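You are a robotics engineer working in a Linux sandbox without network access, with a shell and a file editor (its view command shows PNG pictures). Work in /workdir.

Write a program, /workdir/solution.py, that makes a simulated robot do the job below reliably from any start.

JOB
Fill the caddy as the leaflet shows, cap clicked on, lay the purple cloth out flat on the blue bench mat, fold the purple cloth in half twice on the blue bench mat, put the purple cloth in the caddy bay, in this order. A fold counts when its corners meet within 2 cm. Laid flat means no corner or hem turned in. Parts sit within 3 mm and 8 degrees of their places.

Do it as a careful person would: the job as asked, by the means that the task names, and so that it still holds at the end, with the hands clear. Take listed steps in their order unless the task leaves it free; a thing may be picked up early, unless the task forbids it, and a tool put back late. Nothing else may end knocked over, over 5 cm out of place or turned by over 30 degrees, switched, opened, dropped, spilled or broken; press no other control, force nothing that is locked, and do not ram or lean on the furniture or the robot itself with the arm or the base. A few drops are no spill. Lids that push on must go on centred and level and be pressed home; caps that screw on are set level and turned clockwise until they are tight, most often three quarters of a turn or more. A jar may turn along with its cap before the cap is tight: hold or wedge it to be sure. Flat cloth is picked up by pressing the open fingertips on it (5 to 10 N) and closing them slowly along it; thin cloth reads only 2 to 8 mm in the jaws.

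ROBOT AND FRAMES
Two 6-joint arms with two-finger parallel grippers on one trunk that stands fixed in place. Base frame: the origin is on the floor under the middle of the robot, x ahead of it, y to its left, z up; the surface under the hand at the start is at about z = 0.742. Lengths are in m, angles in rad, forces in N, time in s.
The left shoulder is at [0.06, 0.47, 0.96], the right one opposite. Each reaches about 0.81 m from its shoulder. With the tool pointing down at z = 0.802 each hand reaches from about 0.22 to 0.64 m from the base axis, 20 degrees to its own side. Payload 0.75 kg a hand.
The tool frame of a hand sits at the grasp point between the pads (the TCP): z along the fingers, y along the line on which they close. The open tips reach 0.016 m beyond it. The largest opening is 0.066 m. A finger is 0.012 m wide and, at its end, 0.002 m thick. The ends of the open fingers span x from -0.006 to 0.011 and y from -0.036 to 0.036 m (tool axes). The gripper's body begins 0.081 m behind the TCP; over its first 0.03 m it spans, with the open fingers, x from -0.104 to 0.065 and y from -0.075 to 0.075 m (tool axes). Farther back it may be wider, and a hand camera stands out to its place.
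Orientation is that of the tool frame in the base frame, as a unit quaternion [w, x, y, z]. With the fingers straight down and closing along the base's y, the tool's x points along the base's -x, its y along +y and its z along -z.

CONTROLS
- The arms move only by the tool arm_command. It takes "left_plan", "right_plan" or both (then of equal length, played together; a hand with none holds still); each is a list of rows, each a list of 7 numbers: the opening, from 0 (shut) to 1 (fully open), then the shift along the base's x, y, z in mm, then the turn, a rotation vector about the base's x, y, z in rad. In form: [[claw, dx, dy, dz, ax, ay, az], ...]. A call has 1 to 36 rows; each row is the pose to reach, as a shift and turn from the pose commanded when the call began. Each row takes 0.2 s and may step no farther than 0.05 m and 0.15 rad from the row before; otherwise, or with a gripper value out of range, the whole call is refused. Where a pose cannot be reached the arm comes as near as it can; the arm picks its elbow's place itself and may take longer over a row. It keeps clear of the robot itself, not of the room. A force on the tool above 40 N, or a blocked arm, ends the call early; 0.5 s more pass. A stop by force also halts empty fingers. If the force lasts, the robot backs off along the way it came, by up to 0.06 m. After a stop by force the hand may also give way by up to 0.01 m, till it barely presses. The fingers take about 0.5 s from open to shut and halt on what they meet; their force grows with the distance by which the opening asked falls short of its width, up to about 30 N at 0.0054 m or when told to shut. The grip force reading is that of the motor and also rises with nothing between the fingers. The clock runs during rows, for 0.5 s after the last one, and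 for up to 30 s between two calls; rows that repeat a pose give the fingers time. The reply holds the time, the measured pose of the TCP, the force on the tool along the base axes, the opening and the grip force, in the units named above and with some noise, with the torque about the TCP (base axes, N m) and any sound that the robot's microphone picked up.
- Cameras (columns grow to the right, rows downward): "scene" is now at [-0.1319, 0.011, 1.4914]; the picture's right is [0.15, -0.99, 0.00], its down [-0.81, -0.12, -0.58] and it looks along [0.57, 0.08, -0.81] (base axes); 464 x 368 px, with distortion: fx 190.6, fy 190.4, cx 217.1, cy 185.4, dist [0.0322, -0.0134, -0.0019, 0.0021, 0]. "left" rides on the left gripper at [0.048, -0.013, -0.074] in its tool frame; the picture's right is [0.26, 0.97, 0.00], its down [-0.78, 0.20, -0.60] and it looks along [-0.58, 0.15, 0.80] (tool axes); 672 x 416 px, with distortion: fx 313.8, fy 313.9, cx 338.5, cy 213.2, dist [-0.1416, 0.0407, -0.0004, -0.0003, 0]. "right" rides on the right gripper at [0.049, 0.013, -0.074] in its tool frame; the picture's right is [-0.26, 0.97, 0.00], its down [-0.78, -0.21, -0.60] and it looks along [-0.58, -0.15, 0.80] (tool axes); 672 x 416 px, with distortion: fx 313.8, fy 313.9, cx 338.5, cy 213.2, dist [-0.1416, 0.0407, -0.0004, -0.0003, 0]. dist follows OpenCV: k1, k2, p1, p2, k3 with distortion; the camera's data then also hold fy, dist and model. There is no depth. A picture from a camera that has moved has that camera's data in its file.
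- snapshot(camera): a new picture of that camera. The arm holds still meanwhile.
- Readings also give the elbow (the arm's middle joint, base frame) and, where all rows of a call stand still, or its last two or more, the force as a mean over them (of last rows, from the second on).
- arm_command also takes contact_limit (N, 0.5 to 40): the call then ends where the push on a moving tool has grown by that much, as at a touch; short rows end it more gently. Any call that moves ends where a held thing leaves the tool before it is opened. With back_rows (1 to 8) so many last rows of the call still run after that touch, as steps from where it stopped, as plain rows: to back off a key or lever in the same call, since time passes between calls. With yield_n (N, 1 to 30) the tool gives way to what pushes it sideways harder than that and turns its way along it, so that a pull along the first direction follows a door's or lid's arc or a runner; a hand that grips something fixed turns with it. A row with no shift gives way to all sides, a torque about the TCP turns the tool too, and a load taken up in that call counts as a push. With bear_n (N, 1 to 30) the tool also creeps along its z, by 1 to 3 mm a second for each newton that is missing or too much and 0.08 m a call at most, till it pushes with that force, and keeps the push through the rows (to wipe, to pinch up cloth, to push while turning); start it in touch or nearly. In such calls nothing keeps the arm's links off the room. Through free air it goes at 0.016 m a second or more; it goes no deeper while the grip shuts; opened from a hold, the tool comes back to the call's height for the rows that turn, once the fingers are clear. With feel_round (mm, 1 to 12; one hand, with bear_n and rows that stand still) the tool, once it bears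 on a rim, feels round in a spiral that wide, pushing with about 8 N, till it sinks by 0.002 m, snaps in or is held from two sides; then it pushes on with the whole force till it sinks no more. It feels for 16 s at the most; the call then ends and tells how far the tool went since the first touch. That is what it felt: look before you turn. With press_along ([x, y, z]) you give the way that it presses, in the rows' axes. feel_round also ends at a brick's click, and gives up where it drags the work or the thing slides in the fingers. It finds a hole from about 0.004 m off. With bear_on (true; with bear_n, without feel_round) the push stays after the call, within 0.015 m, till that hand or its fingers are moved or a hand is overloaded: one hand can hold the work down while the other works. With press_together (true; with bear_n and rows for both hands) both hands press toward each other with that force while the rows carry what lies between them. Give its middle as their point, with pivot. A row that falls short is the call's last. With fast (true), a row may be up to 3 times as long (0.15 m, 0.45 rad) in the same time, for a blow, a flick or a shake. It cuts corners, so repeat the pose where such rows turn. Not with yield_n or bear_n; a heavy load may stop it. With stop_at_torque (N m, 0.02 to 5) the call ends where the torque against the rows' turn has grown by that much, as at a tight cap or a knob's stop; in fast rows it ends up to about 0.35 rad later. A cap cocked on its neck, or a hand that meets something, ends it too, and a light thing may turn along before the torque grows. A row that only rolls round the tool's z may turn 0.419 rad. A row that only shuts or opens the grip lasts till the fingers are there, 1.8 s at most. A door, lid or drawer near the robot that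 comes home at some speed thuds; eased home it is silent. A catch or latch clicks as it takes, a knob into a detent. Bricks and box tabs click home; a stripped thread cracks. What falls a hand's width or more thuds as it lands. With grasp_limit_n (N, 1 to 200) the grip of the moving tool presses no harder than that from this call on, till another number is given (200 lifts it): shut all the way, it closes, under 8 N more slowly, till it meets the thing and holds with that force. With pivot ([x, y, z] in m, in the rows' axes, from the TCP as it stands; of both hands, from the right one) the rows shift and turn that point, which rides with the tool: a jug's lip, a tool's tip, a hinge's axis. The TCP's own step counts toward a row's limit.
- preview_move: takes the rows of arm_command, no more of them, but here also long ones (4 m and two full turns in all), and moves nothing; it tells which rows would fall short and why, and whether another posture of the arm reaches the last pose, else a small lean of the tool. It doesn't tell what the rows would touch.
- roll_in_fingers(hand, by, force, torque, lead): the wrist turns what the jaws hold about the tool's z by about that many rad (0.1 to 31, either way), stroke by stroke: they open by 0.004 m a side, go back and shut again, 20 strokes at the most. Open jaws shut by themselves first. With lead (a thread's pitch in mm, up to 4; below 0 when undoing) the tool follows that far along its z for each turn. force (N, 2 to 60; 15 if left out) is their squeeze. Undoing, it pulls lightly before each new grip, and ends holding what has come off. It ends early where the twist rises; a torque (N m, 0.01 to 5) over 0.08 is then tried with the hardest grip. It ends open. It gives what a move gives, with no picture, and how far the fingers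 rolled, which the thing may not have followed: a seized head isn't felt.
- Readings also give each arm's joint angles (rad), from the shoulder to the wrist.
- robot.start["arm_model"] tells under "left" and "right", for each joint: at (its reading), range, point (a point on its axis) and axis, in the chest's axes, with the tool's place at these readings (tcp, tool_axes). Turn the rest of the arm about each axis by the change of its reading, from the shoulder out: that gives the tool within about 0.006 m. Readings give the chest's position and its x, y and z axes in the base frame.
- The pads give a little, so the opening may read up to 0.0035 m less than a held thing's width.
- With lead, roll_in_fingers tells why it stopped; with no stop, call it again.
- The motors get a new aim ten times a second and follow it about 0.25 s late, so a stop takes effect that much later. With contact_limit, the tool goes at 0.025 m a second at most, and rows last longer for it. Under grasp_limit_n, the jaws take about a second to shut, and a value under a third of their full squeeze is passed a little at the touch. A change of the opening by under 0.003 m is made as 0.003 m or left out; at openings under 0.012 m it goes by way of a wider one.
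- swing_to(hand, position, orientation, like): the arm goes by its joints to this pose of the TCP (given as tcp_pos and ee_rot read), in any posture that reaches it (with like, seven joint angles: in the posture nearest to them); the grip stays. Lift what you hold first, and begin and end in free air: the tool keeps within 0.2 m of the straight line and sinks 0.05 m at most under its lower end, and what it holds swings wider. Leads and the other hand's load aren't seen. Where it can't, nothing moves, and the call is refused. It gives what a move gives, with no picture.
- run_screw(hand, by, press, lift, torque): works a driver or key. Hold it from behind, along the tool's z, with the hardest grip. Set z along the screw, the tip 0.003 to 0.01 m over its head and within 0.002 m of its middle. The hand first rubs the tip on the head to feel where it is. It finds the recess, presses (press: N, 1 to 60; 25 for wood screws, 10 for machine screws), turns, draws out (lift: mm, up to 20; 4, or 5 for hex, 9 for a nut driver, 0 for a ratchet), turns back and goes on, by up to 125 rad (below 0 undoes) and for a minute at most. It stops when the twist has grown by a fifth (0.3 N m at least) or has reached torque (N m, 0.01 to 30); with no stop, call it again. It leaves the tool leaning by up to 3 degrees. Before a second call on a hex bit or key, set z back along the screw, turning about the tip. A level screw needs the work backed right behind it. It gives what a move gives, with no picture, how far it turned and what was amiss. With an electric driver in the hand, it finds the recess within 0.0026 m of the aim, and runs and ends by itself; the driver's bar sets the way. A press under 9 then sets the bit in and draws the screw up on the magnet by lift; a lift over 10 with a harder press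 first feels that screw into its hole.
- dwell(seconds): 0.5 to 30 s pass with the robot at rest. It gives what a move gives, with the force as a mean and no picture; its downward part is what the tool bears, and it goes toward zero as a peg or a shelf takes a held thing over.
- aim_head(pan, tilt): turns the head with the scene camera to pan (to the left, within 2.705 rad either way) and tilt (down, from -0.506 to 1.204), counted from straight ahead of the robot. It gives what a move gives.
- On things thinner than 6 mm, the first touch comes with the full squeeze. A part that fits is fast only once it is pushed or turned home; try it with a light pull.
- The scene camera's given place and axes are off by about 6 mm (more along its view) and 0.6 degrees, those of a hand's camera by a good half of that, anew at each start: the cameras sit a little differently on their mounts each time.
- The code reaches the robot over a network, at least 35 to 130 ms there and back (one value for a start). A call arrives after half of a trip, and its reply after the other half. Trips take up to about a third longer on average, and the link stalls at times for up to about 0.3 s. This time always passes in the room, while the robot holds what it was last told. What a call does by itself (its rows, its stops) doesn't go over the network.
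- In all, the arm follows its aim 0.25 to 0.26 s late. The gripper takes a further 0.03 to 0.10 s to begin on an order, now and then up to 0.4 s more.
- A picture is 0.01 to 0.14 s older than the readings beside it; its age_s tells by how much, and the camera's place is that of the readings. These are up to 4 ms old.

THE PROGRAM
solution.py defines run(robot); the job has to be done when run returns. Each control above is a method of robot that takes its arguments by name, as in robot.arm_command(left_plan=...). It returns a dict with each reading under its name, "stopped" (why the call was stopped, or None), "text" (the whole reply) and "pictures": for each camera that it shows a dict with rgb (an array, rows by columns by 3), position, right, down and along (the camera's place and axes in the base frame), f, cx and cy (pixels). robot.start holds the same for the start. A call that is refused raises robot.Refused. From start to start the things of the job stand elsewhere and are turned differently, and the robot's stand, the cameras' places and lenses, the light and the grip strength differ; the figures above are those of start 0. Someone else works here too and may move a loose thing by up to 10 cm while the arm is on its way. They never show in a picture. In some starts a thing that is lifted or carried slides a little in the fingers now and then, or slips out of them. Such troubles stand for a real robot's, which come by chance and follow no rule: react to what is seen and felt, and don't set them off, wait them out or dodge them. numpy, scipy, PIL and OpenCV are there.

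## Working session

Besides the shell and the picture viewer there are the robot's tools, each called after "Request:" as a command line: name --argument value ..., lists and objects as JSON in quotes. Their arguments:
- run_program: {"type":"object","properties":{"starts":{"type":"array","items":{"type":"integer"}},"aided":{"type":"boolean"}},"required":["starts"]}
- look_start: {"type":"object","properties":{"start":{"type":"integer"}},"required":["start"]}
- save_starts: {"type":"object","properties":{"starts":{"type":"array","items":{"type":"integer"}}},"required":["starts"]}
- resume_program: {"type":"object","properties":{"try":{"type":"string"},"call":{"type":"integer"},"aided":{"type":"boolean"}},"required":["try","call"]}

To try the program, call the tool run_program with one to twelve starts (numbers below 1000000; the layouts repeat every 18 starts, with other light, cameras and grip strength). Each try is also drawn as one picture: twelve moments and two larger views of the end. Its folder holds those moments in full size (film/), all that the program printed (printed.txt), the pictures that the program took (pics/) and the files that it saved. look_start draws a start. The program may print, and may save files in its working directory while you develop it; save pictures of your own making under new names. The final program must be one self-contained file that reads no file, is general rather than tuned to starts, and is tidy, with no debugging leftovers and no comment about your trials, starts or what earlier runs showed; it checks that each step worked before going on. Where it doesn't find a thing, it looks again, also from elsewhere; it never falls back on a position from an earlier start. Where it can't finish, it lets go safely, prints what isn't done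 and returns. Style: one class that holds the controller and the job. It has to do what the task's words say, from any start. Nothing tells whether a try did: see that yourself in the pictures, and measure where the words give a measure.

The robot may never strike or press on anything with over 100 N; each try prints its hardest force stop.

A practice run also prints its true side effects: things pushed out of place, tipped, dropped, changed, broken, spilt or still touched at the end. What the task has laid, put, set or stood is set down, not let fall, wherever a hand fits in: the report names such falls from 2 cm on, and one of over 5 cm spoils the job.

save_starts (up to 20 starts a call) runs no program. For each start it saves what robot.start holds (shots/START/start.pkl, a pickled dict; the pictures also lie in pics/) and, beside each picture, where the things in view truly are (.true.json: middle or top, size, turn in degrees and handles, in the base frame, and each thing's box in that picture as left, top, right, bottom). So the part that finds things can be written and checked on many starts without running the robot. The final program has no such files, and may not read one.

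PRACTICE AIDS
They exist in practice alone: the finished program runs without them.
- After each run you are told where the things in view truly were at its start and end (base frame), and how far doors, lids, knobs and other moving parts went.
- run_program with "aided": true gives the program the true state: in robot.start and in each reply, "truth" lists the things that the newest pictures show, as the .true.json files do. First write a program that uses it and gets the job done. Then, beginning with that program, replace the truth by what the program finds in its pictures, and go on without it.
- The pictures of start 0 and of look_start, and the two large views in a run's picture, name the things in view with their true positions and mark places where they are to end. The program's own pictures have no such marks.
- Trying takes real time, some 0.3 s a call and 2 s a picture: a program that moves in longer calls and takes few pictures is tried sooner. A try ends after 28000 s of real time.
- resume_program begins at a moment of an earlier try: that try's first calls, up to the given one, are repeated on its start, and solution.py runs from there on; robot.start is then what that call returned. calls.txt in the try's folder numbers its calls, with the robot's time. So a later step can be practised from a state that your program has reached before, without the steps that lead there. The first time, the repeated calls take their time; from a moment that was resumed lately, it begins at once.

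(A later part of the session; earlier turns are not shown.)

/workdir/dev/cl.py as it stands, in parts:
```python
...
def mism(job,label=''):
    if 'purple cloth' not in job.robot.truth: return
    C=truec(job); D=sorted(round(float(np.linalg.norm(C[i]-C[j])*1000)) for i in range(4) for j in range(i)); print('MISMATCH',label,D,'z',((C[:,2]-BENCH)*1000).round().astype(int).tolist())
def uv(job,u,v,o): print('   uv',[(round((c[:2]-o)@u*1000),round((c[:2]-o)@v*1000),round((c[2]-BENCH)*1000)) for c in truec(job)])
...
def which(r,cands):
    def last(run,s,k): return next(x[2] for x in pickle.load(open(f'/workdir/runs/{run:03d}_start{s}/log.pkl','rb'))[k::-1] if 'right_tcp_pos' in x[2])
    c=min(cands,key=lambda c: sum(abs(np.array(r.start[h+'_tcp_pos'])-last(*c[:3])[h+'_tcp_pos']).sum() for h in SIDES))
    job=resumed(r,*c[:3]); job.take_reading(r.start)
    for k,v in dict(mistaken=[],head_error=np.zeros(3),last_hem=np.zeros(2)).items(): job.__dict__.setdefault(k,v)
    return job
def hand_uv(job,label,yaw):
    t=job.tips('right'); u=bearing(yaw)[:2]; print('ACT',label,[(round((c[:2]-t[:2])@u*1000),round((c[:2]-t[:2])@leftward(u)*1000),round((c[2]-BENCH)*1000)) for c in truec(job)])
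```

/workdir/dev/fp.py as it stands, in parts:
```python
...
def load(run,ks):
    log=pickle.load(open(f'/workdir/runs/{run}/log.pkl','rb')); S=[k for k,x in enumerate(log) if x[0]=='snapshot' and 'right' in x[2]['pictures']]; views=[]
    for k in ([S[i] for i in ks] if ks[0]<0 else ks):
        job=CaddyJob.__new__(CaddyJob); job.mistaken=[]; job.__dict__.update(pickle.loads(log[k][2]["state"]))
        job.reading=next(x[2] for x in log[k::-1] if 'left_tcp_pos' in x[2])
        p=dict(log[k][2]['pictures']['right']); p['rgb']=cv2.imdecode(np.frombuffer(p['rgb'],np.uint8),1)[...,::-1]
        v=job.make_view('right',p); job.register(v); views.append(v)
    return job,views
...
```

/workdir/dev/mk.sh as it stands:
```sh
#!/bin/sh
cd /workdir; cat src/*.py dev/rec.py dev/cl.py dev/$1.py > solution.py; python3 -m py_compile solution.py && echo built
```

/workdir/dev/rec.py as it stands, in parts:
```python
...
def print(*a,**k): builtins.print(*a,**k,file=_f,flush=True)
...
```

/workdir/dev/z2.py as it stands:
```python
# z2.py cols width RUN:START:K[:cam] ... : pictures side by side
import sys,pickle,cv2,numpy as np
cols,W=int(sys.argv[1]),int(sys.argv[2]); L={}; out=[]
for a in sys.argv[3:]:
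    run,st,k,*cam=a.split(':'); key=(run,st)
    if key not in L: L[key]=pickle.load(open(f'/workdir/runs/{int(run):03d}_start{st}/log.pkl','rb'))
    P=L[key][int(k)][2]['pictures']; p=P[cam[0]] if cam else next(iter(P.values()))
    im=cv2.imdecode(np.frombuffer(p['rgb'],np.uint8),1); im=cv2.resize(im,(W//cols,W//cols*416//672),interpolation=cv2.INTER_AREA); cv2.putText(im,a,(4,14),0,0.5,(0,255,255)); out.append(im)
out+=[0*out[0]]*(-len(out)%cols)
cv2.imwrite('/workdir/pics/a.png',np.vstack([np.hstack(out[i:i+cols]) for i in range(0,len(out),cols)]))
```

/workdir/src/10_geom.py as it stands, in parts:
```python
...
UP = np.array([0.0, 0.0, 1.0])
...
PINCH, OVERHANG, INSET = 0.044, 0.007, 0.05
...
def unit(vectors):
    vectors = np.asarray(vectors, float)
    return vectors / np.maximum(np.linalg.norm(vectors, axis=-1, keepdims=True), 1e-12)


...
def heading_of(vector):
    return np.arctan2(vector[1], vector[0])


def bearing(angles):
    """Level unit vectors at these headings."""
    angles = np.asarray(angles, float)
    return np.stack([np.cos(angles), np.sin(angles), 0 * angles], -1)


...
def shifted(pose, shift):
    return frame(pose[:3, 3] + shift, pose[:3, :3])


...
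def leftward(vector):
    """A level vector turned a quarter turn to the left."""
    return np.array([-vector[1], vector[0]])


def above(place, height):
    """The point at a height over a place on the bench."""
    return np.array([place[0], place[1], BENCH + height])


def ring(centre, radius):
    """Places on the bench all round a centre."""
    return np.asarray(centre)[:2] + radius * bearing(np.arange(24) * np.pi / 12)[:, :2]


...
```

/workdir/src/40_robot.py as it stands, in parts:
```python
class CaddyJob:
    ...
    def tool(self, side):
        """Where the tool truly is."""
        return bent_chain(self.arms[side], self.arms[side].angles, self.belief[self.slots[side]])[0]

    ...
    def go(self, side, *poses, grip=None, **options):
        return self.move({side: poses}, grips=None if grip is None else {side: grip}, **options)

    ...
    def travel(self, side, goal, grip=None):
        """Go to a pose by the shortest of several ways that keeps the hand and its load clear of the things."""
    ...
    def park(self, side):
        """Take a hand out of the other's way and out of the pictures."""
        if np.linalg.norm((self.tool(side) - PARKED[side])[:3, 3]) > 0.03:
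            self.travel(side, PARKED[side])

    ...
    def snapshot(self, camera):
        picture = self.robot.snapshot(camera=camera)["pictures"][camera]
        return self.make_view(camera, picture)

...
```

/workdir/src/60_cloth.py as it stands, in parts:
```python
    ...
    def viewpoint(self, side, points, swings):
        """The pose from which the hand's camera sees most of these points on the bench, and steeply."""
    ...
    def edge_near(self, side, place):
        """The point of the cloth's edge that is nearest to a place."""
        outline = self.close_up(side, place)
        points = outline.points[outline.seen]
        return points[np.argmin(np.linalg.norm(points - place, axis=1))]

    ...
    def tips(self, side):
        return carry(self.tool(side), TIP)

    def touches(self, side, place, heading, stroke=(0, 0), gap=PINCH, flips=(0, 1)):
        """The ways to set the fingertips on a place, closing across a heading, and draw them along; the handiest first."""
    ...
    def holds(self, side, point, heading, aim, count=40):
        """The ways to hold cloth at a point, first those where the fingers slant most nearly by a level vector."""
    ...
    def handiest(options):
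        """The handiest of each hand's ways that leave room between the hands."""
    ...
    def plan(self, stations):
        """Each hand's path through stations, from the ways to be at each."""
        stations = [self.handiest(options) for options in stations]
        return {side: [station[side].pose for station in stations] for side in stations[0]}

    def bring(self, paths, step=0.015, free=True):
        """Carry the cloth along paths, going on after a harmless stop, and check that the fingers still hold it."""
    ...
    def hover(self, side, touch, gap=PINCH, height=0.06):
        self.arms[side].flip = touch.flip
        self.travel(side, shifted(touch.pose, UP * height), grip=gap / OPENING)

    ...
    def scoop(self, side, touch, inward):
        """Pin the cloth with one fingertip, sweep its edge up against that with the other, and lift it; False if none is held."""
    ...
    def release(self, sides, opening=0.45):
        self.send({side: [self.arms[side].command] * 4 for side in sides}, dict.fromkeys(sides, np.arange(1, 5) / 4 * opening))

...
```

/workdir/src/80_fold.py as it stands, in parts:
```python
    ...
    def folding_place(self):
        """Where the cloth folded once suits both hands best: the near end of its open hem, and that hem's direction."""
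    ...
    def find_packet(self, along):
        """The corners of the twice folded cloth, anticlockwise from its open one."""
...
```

```bash
cd /workdir; grep -E '^(ACT|MISM|   uv|TROUBLE|    pinched|Trace|  File|\w+Error)' runs/109_start20/log.txt | cut -c1-200; grep snapshot runs/109_start20/log.txt | tr -d '\n' | sed "s/snapshot {'camera': //g"
```

```text
MISMATCH half 0.303 0.132 0.52 [3, 10, 292, 295, 299, 301] z [2, 11, 3, 1]
ACT near None
    pinched scoop 0.0025
ACT stayed 0.0 0.73 0.0025 [[240, 47, -45], [5, 28, 27], [1, 27, 19], [239, 43, -46]]
ACT far -0.001630201868106871
ACT packet [154. 162. 154. 146.] [4. 7. 2. 1.]
MISMATCH released [4, 5, 8, 16, 16, 17] z [3, 1, 8, 1]
   uv [(-2, 4, 3), (14, 5, 1), (-1, 3, 8), (-3, 7, 1)]
ACT packet [154. 163. 154. 147.] [4. 8. 2. 1.]
    pinched scoop 0.0027
MISMATCH stowed 0.001 0.29 [7, 19, 26, 45, 63, 68] z [5, 5, 5, 5]
   uv [(28, 86, 5), (47, 83, 5), (83, 56, 5), (21, 84, 5)]
  #2 'left'}  #4 'left'}  #7 'left'}  #18 'left'}  #20 'left'}  #27 'left'}  #29 'left'}  #31 'left'}  #33 'left'}  #36 'right'}  #50 'right'}  #52 'right'}
```

```bash
cd /workdir; python3 dev/z2.py 3 1400 109:20:20 109:20:29 109:20:33 109:20:36 109:20:50 109:20:52 && echo ok; awk '/#3[6-9] |#4[0-9] /' runs/109_start20/log.txt | cut -c1-150 | tail -6; grep -o "w=[0-9.]*" runs/109_start20/log.txt | cut -c3- | awk '{s+=$1} END {print s, NR}'
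```

```text
ok
  #44 t=500.9 arm_command r n=4 p=[0.5012, 0.0223, 0.7764] F=[0.8, 0.7, -2.4] gap=0.0027 gf=24.8  w=3.2 
  #45 t=509.6 arm_command r n=36 p=[0.3055, -0.2571, 0.8439] F=[0.4, 0.3, 0.9] gap=0.0027 gf=25.1  w=19.9 
  #46 t=512.9 arm_command r n=13 p=[0.3045, -0.3926, 0.7961] F=[-0.8, 0.1, 1.1] gap=0.0027 gf=25.2  w=8.0 
  #47 t=514.8 arm_command r n=4 p=[0.3053, -0.3939, 0.7951] F=[-1.5, -0.2, 0.9] gap=0.0201 gf=0.0  w=3.9 
  #48 t=517.1 arm_command r n=8 p=[0.3029, -0.4225, 0.8795] F=[-0.7, 0.4, -2.4] gap=0.0201 gf=0.1  w=3.0 
  #49 t=521.3 arm_command r n=16 p=[0.2609, -0.2977, 0.9822] F=[0.1, -1.3, -2.0] gap=0.0657 gf=0.1  w=1.8 
176.9 40
```

View /workdir/pics/a.png

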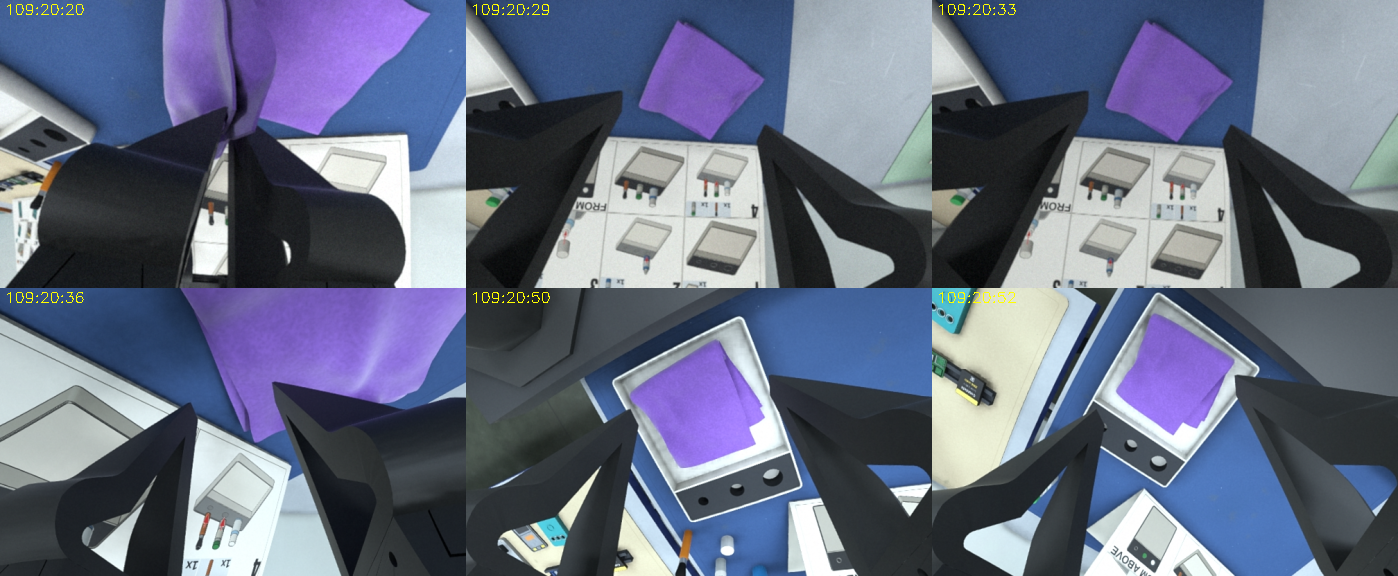

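```bash
cd /workdir; grep -l "stow\|bay" dev/e*.py | tr '\n' ' '; echo; grep -H "MISMATCH.*\(stow\|bay\|pressed\)" runs/*/log.txt | sed 's/runs.//; s/.log.txt:MISMATCH//' | cut -c1-110 | tail -40
```

```text
dev/e20.py dev/e41.py dev/e55.py dev/e56.py dev/e61.py 
067_start55 stowed [3, 9, 40, 42, 48, 50] z [5, 8, 12, 7]
073_start2 stowed [4, 10, 12, 12, 16, 20] z [5, 11, 6, 5]
079_start1 stowed [4, 9, 10, 12, 13, 21] z [9, 7, 10, 5]
087_start2 stowed [9, 13, 15, 23, 27, 33] z [5, 7, 15, 5]
087_start29 stowed [13, 14, 19, 23, 29, 31] z [5, 20, 16, 5]
095_start2 stowed [8, 13, 13, 17, 19, 25] z [5, 10, 16, 5]
099_start202 pressed [5, 10, 10, 13, 17, 18] z [2, 11, 14, 1]
101_start19 pressed [8, 13, 19, 21, 22, 25] z [3, 21, 19, 1]
101_start19 stowed 0.007 0.26 [6, 18, 18, 19, 29, 31] z [8, 22, 27, 6]
101_start20 pressed [7, 7, 9, 15, 16, 20] z [2, 7, 17, 1]
101_start20 stowed 0.001 0.27 [6, 7, 13, 30, 35, 39] z [6, 6, 19, 5]
101_start29 pressed [3, 9, 12, 21, 24, 30] z [1, 2, 7, 1]
104_start19 pressed [6, 7, 11, 13, 15, 19] z [3, 5, 7, 1]
109_start20 stowed 0.001 0.29 [7, 19, 26, 45, 63, 68] z [5, 5, 5, 5]
```

```bash
cd /workdir; python3 - <<'E'
import pickle,cv2,numpy as np
log=pickle.load(open('runs/109_start20/log.pkl','rb'))
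ims=[]
for k,(x0,y0) in ((50,(190,30)),(52,(250,0))):
    im=cv2.imdecode(np.frombuffer(log[k][2]['pictures']['right']['rgb'],np.uint8),1)
    ims.append(cv2.resize(im[y0:y0+280,x0:x0+300],None,fx=1.8,fy=1.8,interpolation=cv2.INTER_CUBIC))
cv2.imwrite('pics/a.png',np.hstack(ims))
E
```

```text
(no output)
```

View /workdir/pics/a.png

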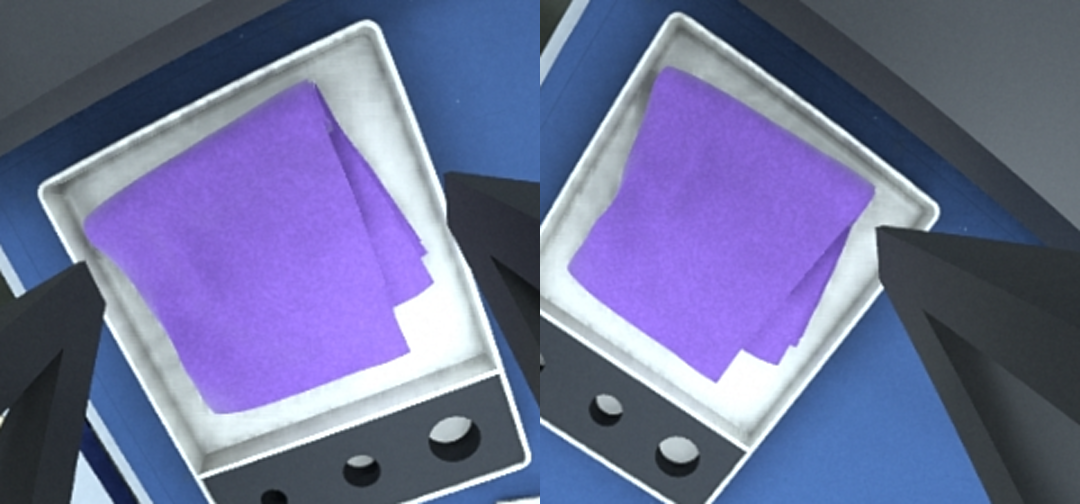

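```bash
cd /workdir; cat > dev/e64x.py <<'E'
def main(r):
    job=self=which(r,[(109,20,33),(101,19,165),(101,29,181)]); job.spent=[]
    near,along=job.folding_place()
    global SHIFT
    heading,bay=take(job,along),self.bay()
    start, middle, (ahead, aside) = self.tips("right")[:2], bay[:2, 3], bay[:2, :2].T
    yaw=heading_of(ahead)
    def see(label,yaw): job.snapshot('right'); hand_uv(job,label,yaw)
    see('held',heading)
    for group in WAY(self,start,middle,ahead,aside,heading,yaw):
        self.bring(self.plan([{"right": ways} for ways in group]))
        see('at %s'%((self.tips('right')-above(middle,0))*1000).round(),heading_of(-self.tool('right')[:2,0]))
    self.cloth=middle
    self.release(["right"], 0.3)
    self.go("right", shifted(self.tool("right"), UP * 0.03 - 0.06 * self.tool("right")[:3, 2]), step=0.015)
    self.travel('right',self.viewpoint('right',ring(middle,0.1),(0,))); self.snapshot('right')
    mism(self,'stowed'); uv(self,ahead,aside,middle)
def take(self,along):
    gap=0.038
    corners = self.find_packet(along); mism(self,'packet')
    along = unit(corners[3] - corners[2])
    middle, inward, heading = corners[2:].mean(0) + SHIFT * along, leftward(along), heading_of(along)
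    touch = self.handiest({"right": self.touches("right", middle + (gap / 2 - OVERHANG) * inward, heading, gap / 2 * inward, gap, [0])})["right"]
    print('ACT lean',touch.lean)
    self.park("left"); self.hover("right", touch, gap)
    touch.place = touch.place + (self.edge_near("right", middle) - middle) @ inward * inward
    self.scoop("right", touch, inward)
    return heading
E
cat > dev/v1.txt <<'E'
SHIFT=0.0
def WAY(self,start,middle,ahead,aside,heading,yaw):
    entry=middle+0.07*aside+SHIFT*ahead
    yield [self.holds("right", above(start + share * (entry - start), h), heading + share * (yaw - heading), np.zeros(2)) for share,h in ((0,0.12),(0.1,0.19))]
    yield [self.holds("right", above(start + share * (entry - start), 0.19), heading + share * (yaw - heading), np.zeros(2)) for share in (0.5, 1)]
    yield [self.holds("right", above(middle + SHIFT*ahead+short * aside, height), yaw, trail * aside) for short, height, trail in ((0.065,0.15,0.1),(0.04,0.125,0.25),(0.005,0.095,0.4))]
    yield [self.holds("right", above(middle + SHIFT*ahead+short * aside, height), yaw, trail * aside) for short, height, trail in ((-0.03,0.058,0.5),(-0.048,0.033,0.5),(-0.055,0.02,0.45))]
E
cat dev/e64x.py dev/v1.txt > dev/e64.py; sh dev/mk.sh e64; cat > dev/g.sh <<'E'
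#!/bin/sh
grep -hE '^(ACT|MISM|   uv|TROUBLE|FLAT|DONE|    pinched|Trace|\w+Error|.*Trouble:)' /workdir/runs/$(printf %03d $1)_start*/log.txt | sed -E 's/np.float64//g; s/^ACT //; s/, /,/g; s/ +/ /g' | cut -c1-${2:-130}
E
```

```text
built
```

Request:
resume_program --try "109_start20" --call 173 --aided true

```text
start 20: the program ran to its end; ended at 543 s after 32 calls; force stops 0; side effects: none; picture: runs/110_start20/film.png
truly, at the start (base frame, m): screen cleaner bottle middle [0.666, -0.368, 0.791], turned 75.0 degrees; swab tube middle [0.611, -0.436, 0.784], turned -158.0 degrees; dust brush middle [0.513, -0.465, 0.793], turned -114.0 degrees; spray cap middle [0.558, -0.4, 0.756], turned -14.0 degrees; purple cloth middle [0.383, 0.35, 0.755], its own corners [[0.433, 0.406, 0.746], [0.349, 0.379, 0.741], [0.28, 0.267, 0.741], [0.486, 0.322, 0.741]], 26% lying open; blue bench mat top [0.455, -0.15, 0.742], turned -90.0 degrees; caddy bay top [0.301, -0.335, 0.746], turned -90.0 degrees; cleaning caddy middle [0.335, -0.335, 0.757], turned -90.0 degrees; leaflet middle [0.657, -0.084, 0.875], turned -105.0 degrees; slim battery middle [0.53, -0.665, 0.756], turned -90.0 degrees
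truly, at the end (base frame, m): screen cleaner bottle middle [0.666, -0.368, 0.791], turned 75.0 degrees; swab tube middle [0.611, -0.436, 0.784], turned -158.0 degrees; dust brush middle [0.513, -0.465, 0.793], turned -114.0 degrees; spray cap middle [0.558, -0.4, 0.756], turned -14.0 degrees; purple cloth middle [0.279, -0.332, 0.756], its own corners [[0.307, -0.246, 0.748], [0.321, -0.262, 0.747], [0.325, -0.244, 0.747], [0.298, -0.253, 0.747]], 24% lying open; blue bench mat top [0.455, -0.15, 0.742], turned -90.0 degrees; caddy bay top [0.301, -0.335, 0.746], turned -90.0 degrees; cleaning caddy middle [0.335, -0.335, 0.757], turned -90.0 degrees; red scrap tray middle [0.38, 0.57, 0.754], turned -90.0 degrees; grey bumper middle [0.314, 0.795, 0.771], turned -90.0 degrees; phone bezel middle [0.38, 0.795, 0.77], turned -90.0 degrees; cracked display middle [0.38, 0.795, 0.768], turned -90.0 degrees; rugged phone body middle [0.38, 0.795, 0.763], turned -90.0 degrees; orange bumper middle [0.446, 0.795, 0.771], turned -90.0 degrees
```

```bash
cd /workdir; sh dev/g.sh 110
```

```text
packet [154. 161. 156. 148.] [3. 8. 2. 2.]
MISMATCH packet [4,5,8,16,16,17] z [3,1,8,1]
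lean 0.3999999999999998
 pinched scoop 0.0027
held [(54,117,3),(69,118,1),(57,121,6),(53,112,1)]
at [194. 338. 194.] [(37,-6,54),(54,-19,59),(56,0,60),(39,-9,56)]
at [ 2. 71. 209.] [(1,20,64),(21,11,61),(18,26,65),(3,18,66)]
at [-3. 5. 94.] [(7,86,5),(14,75,5),(20,93,5),(-3,81,5)]
at [ -2. -53. 20.] [(9,143,6),(24,127,5),(27,145,5),(1,136,5)]
MISMATCH stowed [11,18,18,21,25,28] z [6,5,5,5]
 uv [(9,90,6),(23,74,5),(27,92,5),(0,83,5)]
```

```bash
cd /workdir; K=$(grep snapshot runs/110_start20/log.txt | sed -E 's/ *#([0-9]+).*/110:20:\1/' | tail -6 | tr '\n' ' '); python3 dev/z2.py 3 1400 $K && echo ok
```

```text
ok
```

View /workdir/pics/a.png

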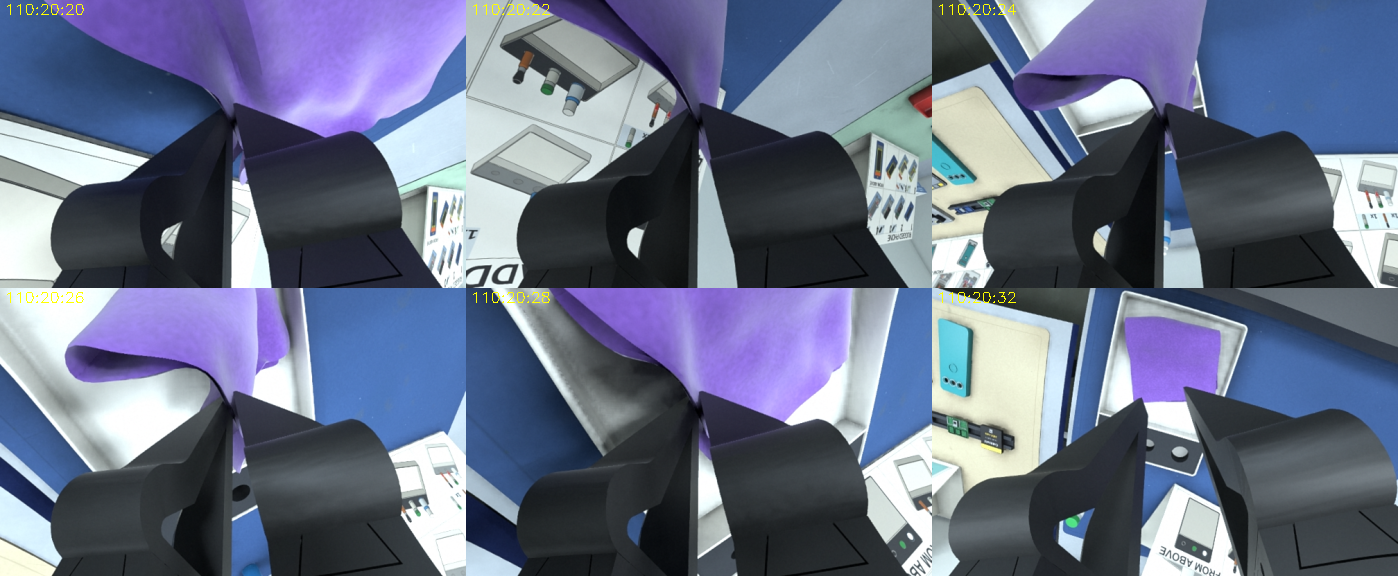

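```bash
cd /workdir; sed 's/^SHIFT=0.0/SHIFT=-0.014/; s/+SHIFT\*ahead//; s/ + SHIFT\*ahead+/ + /' dev/v1.txt > dev/v2.txt; cat dev/e64x.py dev/v2.txt > dev/e64.py; sh dev/mk.sh e64
```

```text
built
```

Request:
resume_program --try "109_start20" --call 173 --aided true

```text
start 20: the program ran to its end; ended at 536 s after 28 calls; force stops 0; side effects: none; picture: runs/111_start20/film.png
truly, at the start (base frame, m): screen cleaner bottle middle [0.666, -0.368, 0.791], turned 75.0 degrees; swab tube middle [0.611, -0.436, 0.784], turned -158.0 degrees; dust brush middle [0.513, -0.465, 0.793], turned -114.0 degrees; spray cap middle [0.558, -0.4, 0.756], turned -14.0 degrees; purple cloth middle [0.383, 0.35, 0.755], its own corners [[0.433, 0.406, 0.746], [0.349, 0.379, 0.741], [0.28, 0.267, 0.741], [0.486, 0.322, 0.741]], 26% lying open; blue bench mat top [0.455, -0.15, 0.742], turned -90.0 degrees; caddy bay top [0.301, -0.335, 0.746], turned -90.0 degrees; cleaning caddy middle [0.335, -0.335, 0.757], turned -90.0 degrees; leaflet middle [0.657, -0.084, 0.875], turned -105.0 degrees; slim battery middle [0.53, -0.665, 0.756], turned -90.0 degrees
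truly, at the end (base frame, m): screen cleaner bottle middle [0.666, -0.368, 0.791], turned 75.0 degrees; swab tube middle [0.611, -0.436, 0.784], turned -158.0 degrees; dust brush middle [0.513, -0.465, 0.793], turned -114.0 degrees; spray cap middle [0.558, -0.4, 0.756], turned -14.0 degrees; purple cloth middle [0.289, -0.339, 0.755], its own corners [[0.329, -0.274, 0.747], [0.337, -0.255, 0.748], [0.359, -0.261, 0.749], [0.327, -0.283, 0.754]], 27% lying open; blue bench mat top [0.455, -0.15, 0.742], turned -90.0 degrees; caddy bay top [0.301, -0.335, 0.746], turned -90.0 degrees; cleaning caddy middle [0.335, -0.335, 0.757], turned -90.0 degrees; red scrap tray middle [0.38, 0.57, 0.754], turned -90.0 degrees; grey bumper middle [0.314, 0.795, 0.771], turned -90.0 degrees; phone bezel middle [0.38, 0.795, 0.77], turned -90.0 degrees; cracked display middle [0.38, 0.795, 0.768], turned -90.0 degrees; rugged phone body middle [0.38, 0.795, 0.763], turned -90.0 degrees; orange bumper middle [0.446, 0.795, 0.771], turned -90.0 degrees
```

```bash
cd /workdir; sh dev/g.sh 111
```

```text
packet [155. 163. 152. 147.] [4. 8. 2. 0.]
MISMATCH packet [4,5,8,16,16,17] z [3,1,8,1]
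lean 0.2999999999999998
 pinched scoop 0.0029
held [(68,118,3),(83,117,1),(78,114,5),(67,114,1)]
at [188. 323. 196.] [(55,-13,58),(73,-5,61),(70,33,82),(52,-14,60)]
at [ 1. 70. 206.] [(30,-8,57),(45,-8,57),(62,28,79),(27,-9,61)]
at [-2. 5. 94.] [(34,56,5),(44,64,5),(70,76,5),(29,53,10)]
at [ -2. -53. 19.] [(33,115,5),(40,135,5),(64,128,7),(31,107,12)]
MISMATCH stowed [12,21,23,30,33,39] z [5,6,7,12]
 uv [(31,62,5),(39,81,6),(61,75,7),(29,53,12)]
```

```bash
cd /workdir; cat > dev/v3.txt <<'E'
SHIFT=0.03
def WAY(self,start,middle,ahead,aside,heading,yaw):
    yaw=yaw+0.45; end=middle+0.035*ahead-0.055*aside; back=leftward(bearing(yaw)[:2])
    entry=end+0.135*back
    yield [self.holds("right", above(start + share * (entry - start), h), heading + share * (yaw - heading), np.zeros(2)) for share,h in ((0,0.12),(0.1,0.21))]
    yield [self.holds("right", above(start + share * (entry - start), 0.21), heading + share * (yaw - heading), np.zeros(2)) for share in (0.5, 1)]
    yield [self.holds("right", above(end+short * back, height), yaw, trail * back) for short, height, trail in ((0.13,0.17,0.1),(0.10,0.138,0.25),(0.065,0.102,0.4))]
    yield [self.holds("right", above(end+short * back, height), yaw, trail * back) for short, height, trail in ((0.027,0.06,0.5),(0.007,0.033,0.5),(0,0.02,0.45))]
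E
cat dev/e64x.py dev/v3.txt > dev/e64.py; sh dev/mk.sh e64
```

```text
built
```

Request:
resume_program --try "109_start20" --call 173 --aided true

```text
start 20: the program ran to its end; ended at 537 s after 28 calls; force stops 0; side effects: none; picture: runs/112_start20/film.png
truly, at the start (base frame, m): screen cleaner bottle middle [0.666, -0.368, 0.791], turned 75.0 degrees; swab tube middle [0.611, -0.436, 0.784], turned -158.0 degrees; dust brush middle [0.513, -0.465, 0.793], turned -114.0 degrees; spray cap middle [0.558, -0.4, 0.756], turned -14.0 degrees; purple cloth middle [0.383, 0.35, 0.755], its own corners [[0.433, 0.406, 0.746], [0.349, 0.379, 0.741], [0.28, 0.267, 0.741], [0.486, 0.322, 0.741]], 26% lying open; blue bench mat top [0.455, -0.15, 0.742], turned -90.0 degrees; caddy bay top [0.301, -0.335, 0.746], turned -90.0 degrees; cleaning caddy middle [0.335, -0.335, 0.757], turned -90.0 degrees; leaflet middle [0.657, -0.084, 0.875], turned -105.0 degrees; slim battery middle [0.53, -0.665, 0.756], turned -90.0 degrees
truly, at the end (base frame, m): screen cleaner bottle middle [0.666, -0.368, 0.791], turned 75.0 degrees; swab tube middle [0.611, -0.436, 0.784], turned -158.0 degrees; dust brush middle [0.513, -0.465, 0.793], turned -114.0 degrees; spray cap middle [0.558, -0.4, 0.756], turned -14.0 degrees; purple cloth middle [0.281, -0.362, 0.759], its own corners [[0.259, -0.278, 0.747], [0.272, -0.267, 0.747], [0.26, -0.272, 0.748], [0.269, -0.286, 0.747]], 19% lying open; blue bench mat top [0.455, -0.15, 0.742], turned -90.0 degrees; caddy bay top [0.301, -0.335, 0.746], turned -90.0 degrees; cleaning caddy middle [0.335, -0.335, 0.757], turned -90.0 degrees; red scrap tray middle [0.38, 0.57, 0.754], turned -90.0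 degrees; grey bumper middle [0.314, 0.795, 0.771], turned -90.0 degrees; phone bezel middle [0.38, 0.795, 0.77], turned -90.0 degrees; cracked display middle [0.38, 0.795, 0.768], turned -90.0 degrees; rugged phone body middle [0.38, 0.795, 0.763], turned -90.0 degrees; orange bumper middle [0.446, 0.795, 0.771], turned -90.0 degrees
```

```bash
cd /workdir; sh dev/g.sh 112
```

```text
packet [154. 162. 154. 147.] [3. 7. 2. 0.]
MISMATCH packet [4,5,8,16,16,17] z [3,1,8,1]
lean 0.5999999999999998
 pinched scoop 0.0029
held [(24,120,3),(39,122,1),(25,125,7),(24,116,1)]
at [215. 351. 213.] [(25,-7,78),(38,-8,81),(42,20,82),(25,-9,80)]
at [-22. 67. 231.] [(-8,17,99),(2,14,96),(-5,30,97),(-5,13,100)]
at [ 5. 3. 99.] [(-9,55,5),(5,60,5),(-16,92,5),(-8,54,5)]
at [ 32. -54. 19.] [(-16,132,5),(1,136,5),(-12,137,6),(-10,119,5)]
MISMATCH stowed [6,13,13,17,17,19] z [5,5,6,5]
 uv [(-39,58,5),(-26,69,5),(-38,64,6),(-29,50,5)]
```

```bash
cd /workdir; K=$(grep snapshot runs/112_start20/log.txt | sed -E 's/ *#([0-9]+).*/112:20:\1/' | tail -4 | tr '\n' ' '); python3 dev/z2.py 2 1100 $K && echo ok
```

```text
ok
```

View /workdir/pics/a.png

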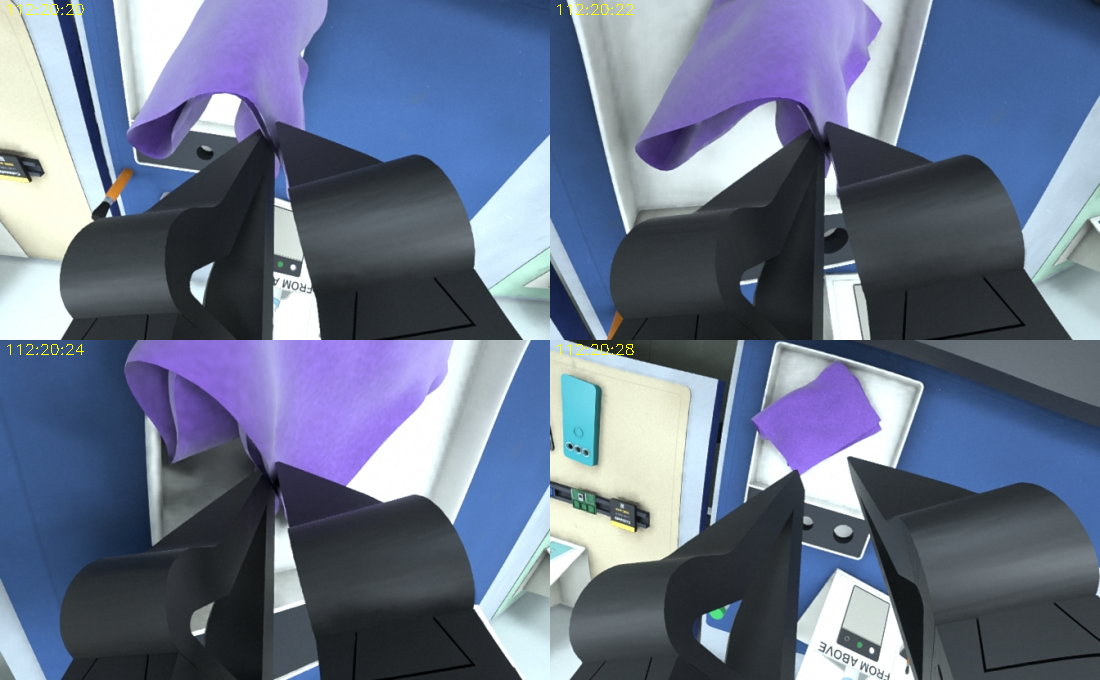

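```bash
cd /workdir; cat > dev/v4.txt <<'E'
SHIFT=0.02
def WAY(self,start,middle,ahead,aside,heading,yaw):
    yaw=yaw-0.25; end=middle+0.026*ahead-0.056*aside; back=leftward(bearing(yaw)[:2])
    entry=end+0.115*back
    yield [self.holds("right", above(start + share * (entry - start), h), heading + share * (yaw - heading), np.zeros(2)) for share,h in ((0,0.12),(0.1,0.2),(0.5,0.2),(1,0.2))]
    yield [self.holds("right", above(end+short * back, height), yaw, trail * back) for short, height, trail in ((0.112,0.155,0.1),(0.09,0.128,0.25),(0.058,0.096,0.4),(0.025,0.058,0.5),(0.007,0.033,0.5),(0,0.02,0.45))]
E
cat dev/e64x.py dev/v4.txt > dev/e64.py; sh dev/mk.sh e64
```

```text
built
```

Request:
resume_program --try "109_start20" --call 173 --aided true

```text
start 20: the program ran to its end; ended at 535 s after 25 calls; force stops 0; side effects: none; picture: runs/113_start20/film.png
truly, at the start (base frame, m): screen cleaner bottle middle [0.666, -0.368, 0.791], turned 75.0 degrees; swab tube middle [0.611, -0.436, 0.784], turned -158.0 degrees; dust brush middle [0.513, -0.465, 0.793], turned -114.0 degrees; spray cap middle [0.558, -0.4, 0.756], turned -14.0 degrees; purple cloth middle [0.383, 0.35, 0.755], its own corners [[0.433, 0.406, 0.746], [0.349, 0.379, 0.741], [0.28, 0.267, 0.741], [0.486, 0.322, 0.741]], 26% lying open; blue bench mat top [0.455, -0.15, 0.742], turned -90.0 degrees; caddy bay top [0.301, -0.335, 0.746], turned -90.0 degrees; cleaning caddy middle [0.335, -0.335, 0.757], turned -90.0 degrees; leaflet middle [0.657, -0.084, 0.875], turned -105.0 degrees; slim battery middle [0.53, -0.665, 0.756], turned -90.0 degrees
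truly, at the end (base frame, m): screen cleaner bottle middle [0.666, -0.368, 0.791], turned 75.0 degrees; swab tube middle [0.611, -0.436, 0.784], turned -158.0 degrees; dust brush middle [0.513, -0.465, 0.793], turned -114.0 degrees; spray cap middle [0.558, -0.4, 0.756], turned -14.0 degrees; purple cloth middle [0.304, -0.332, 0.757], its own corners [[0.344, -0.256, 0.747], [0.365, -0.254, 0.747], [0.36, -0.252, 0.748], [0.339, -0.261, 0.747]], 21% lying open; blue bench mat top [0.455, -0.15, 0.742], turned -90.0 degrees; caddy bay top [0.301, -0.335, 0.746], turned -90.0 degrees; cleaning caddy middle [0.335, -0.335, 0.757], turned -90.0 degrees; red scrap tray middle [0.38, 0.57, 0.754], turned -90.0 degrees; grey bumper middle [0.314, 0.795, 0.771], turned -90.0 degrees; phone bezel middle [0.38, 0.795, 0.77], turned -90.0 degrees; cracked display middle [0.38, 0.795, 0.768], turned -90.0 degrees; rugged phone body middle [0.38, 0.795, 0.763], turned -90.0 degrees; orange bumper middle [0.446, 0.795, 0.771], turned -90.0 degrees
```

```bash
cd /workdir; sh dev/g.sh 113;  K=$(grep snapshot runs/113_start20/log.txt | sed -E 's/ *#([0-9]+).*/113:20:\1/' | tail -3 | tr '\n' ' '); python3 dev/z2.py 3 1400 $K && echo ok
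```

```text
packet [155. 163. 153. 147.] [4. 8. 2. 1.]
MISMATCH packet [4,5,8,16,16,17] z [3,1,8,1]
lean 0.49999999999999967
 pinched scoop 0.0027
held [(34,119,3),(49,121,1),(36,126,6),(33,114,1)]
at [ 60. 59. 219.] [(-7,27,82),(10,16,76),(7,33,78),(-2,23,83)]
at [ 22. -55. 21.] [(-12,137,5),(7,144,5),(3,145,6),(-16,131,5)]
MISMATCH stowed [5,7,17,21,23,27] z [5,5,6,5]
 uv [(46,80,5),(67,82,5),(62,84,6),(41,75,5)]
ok
```

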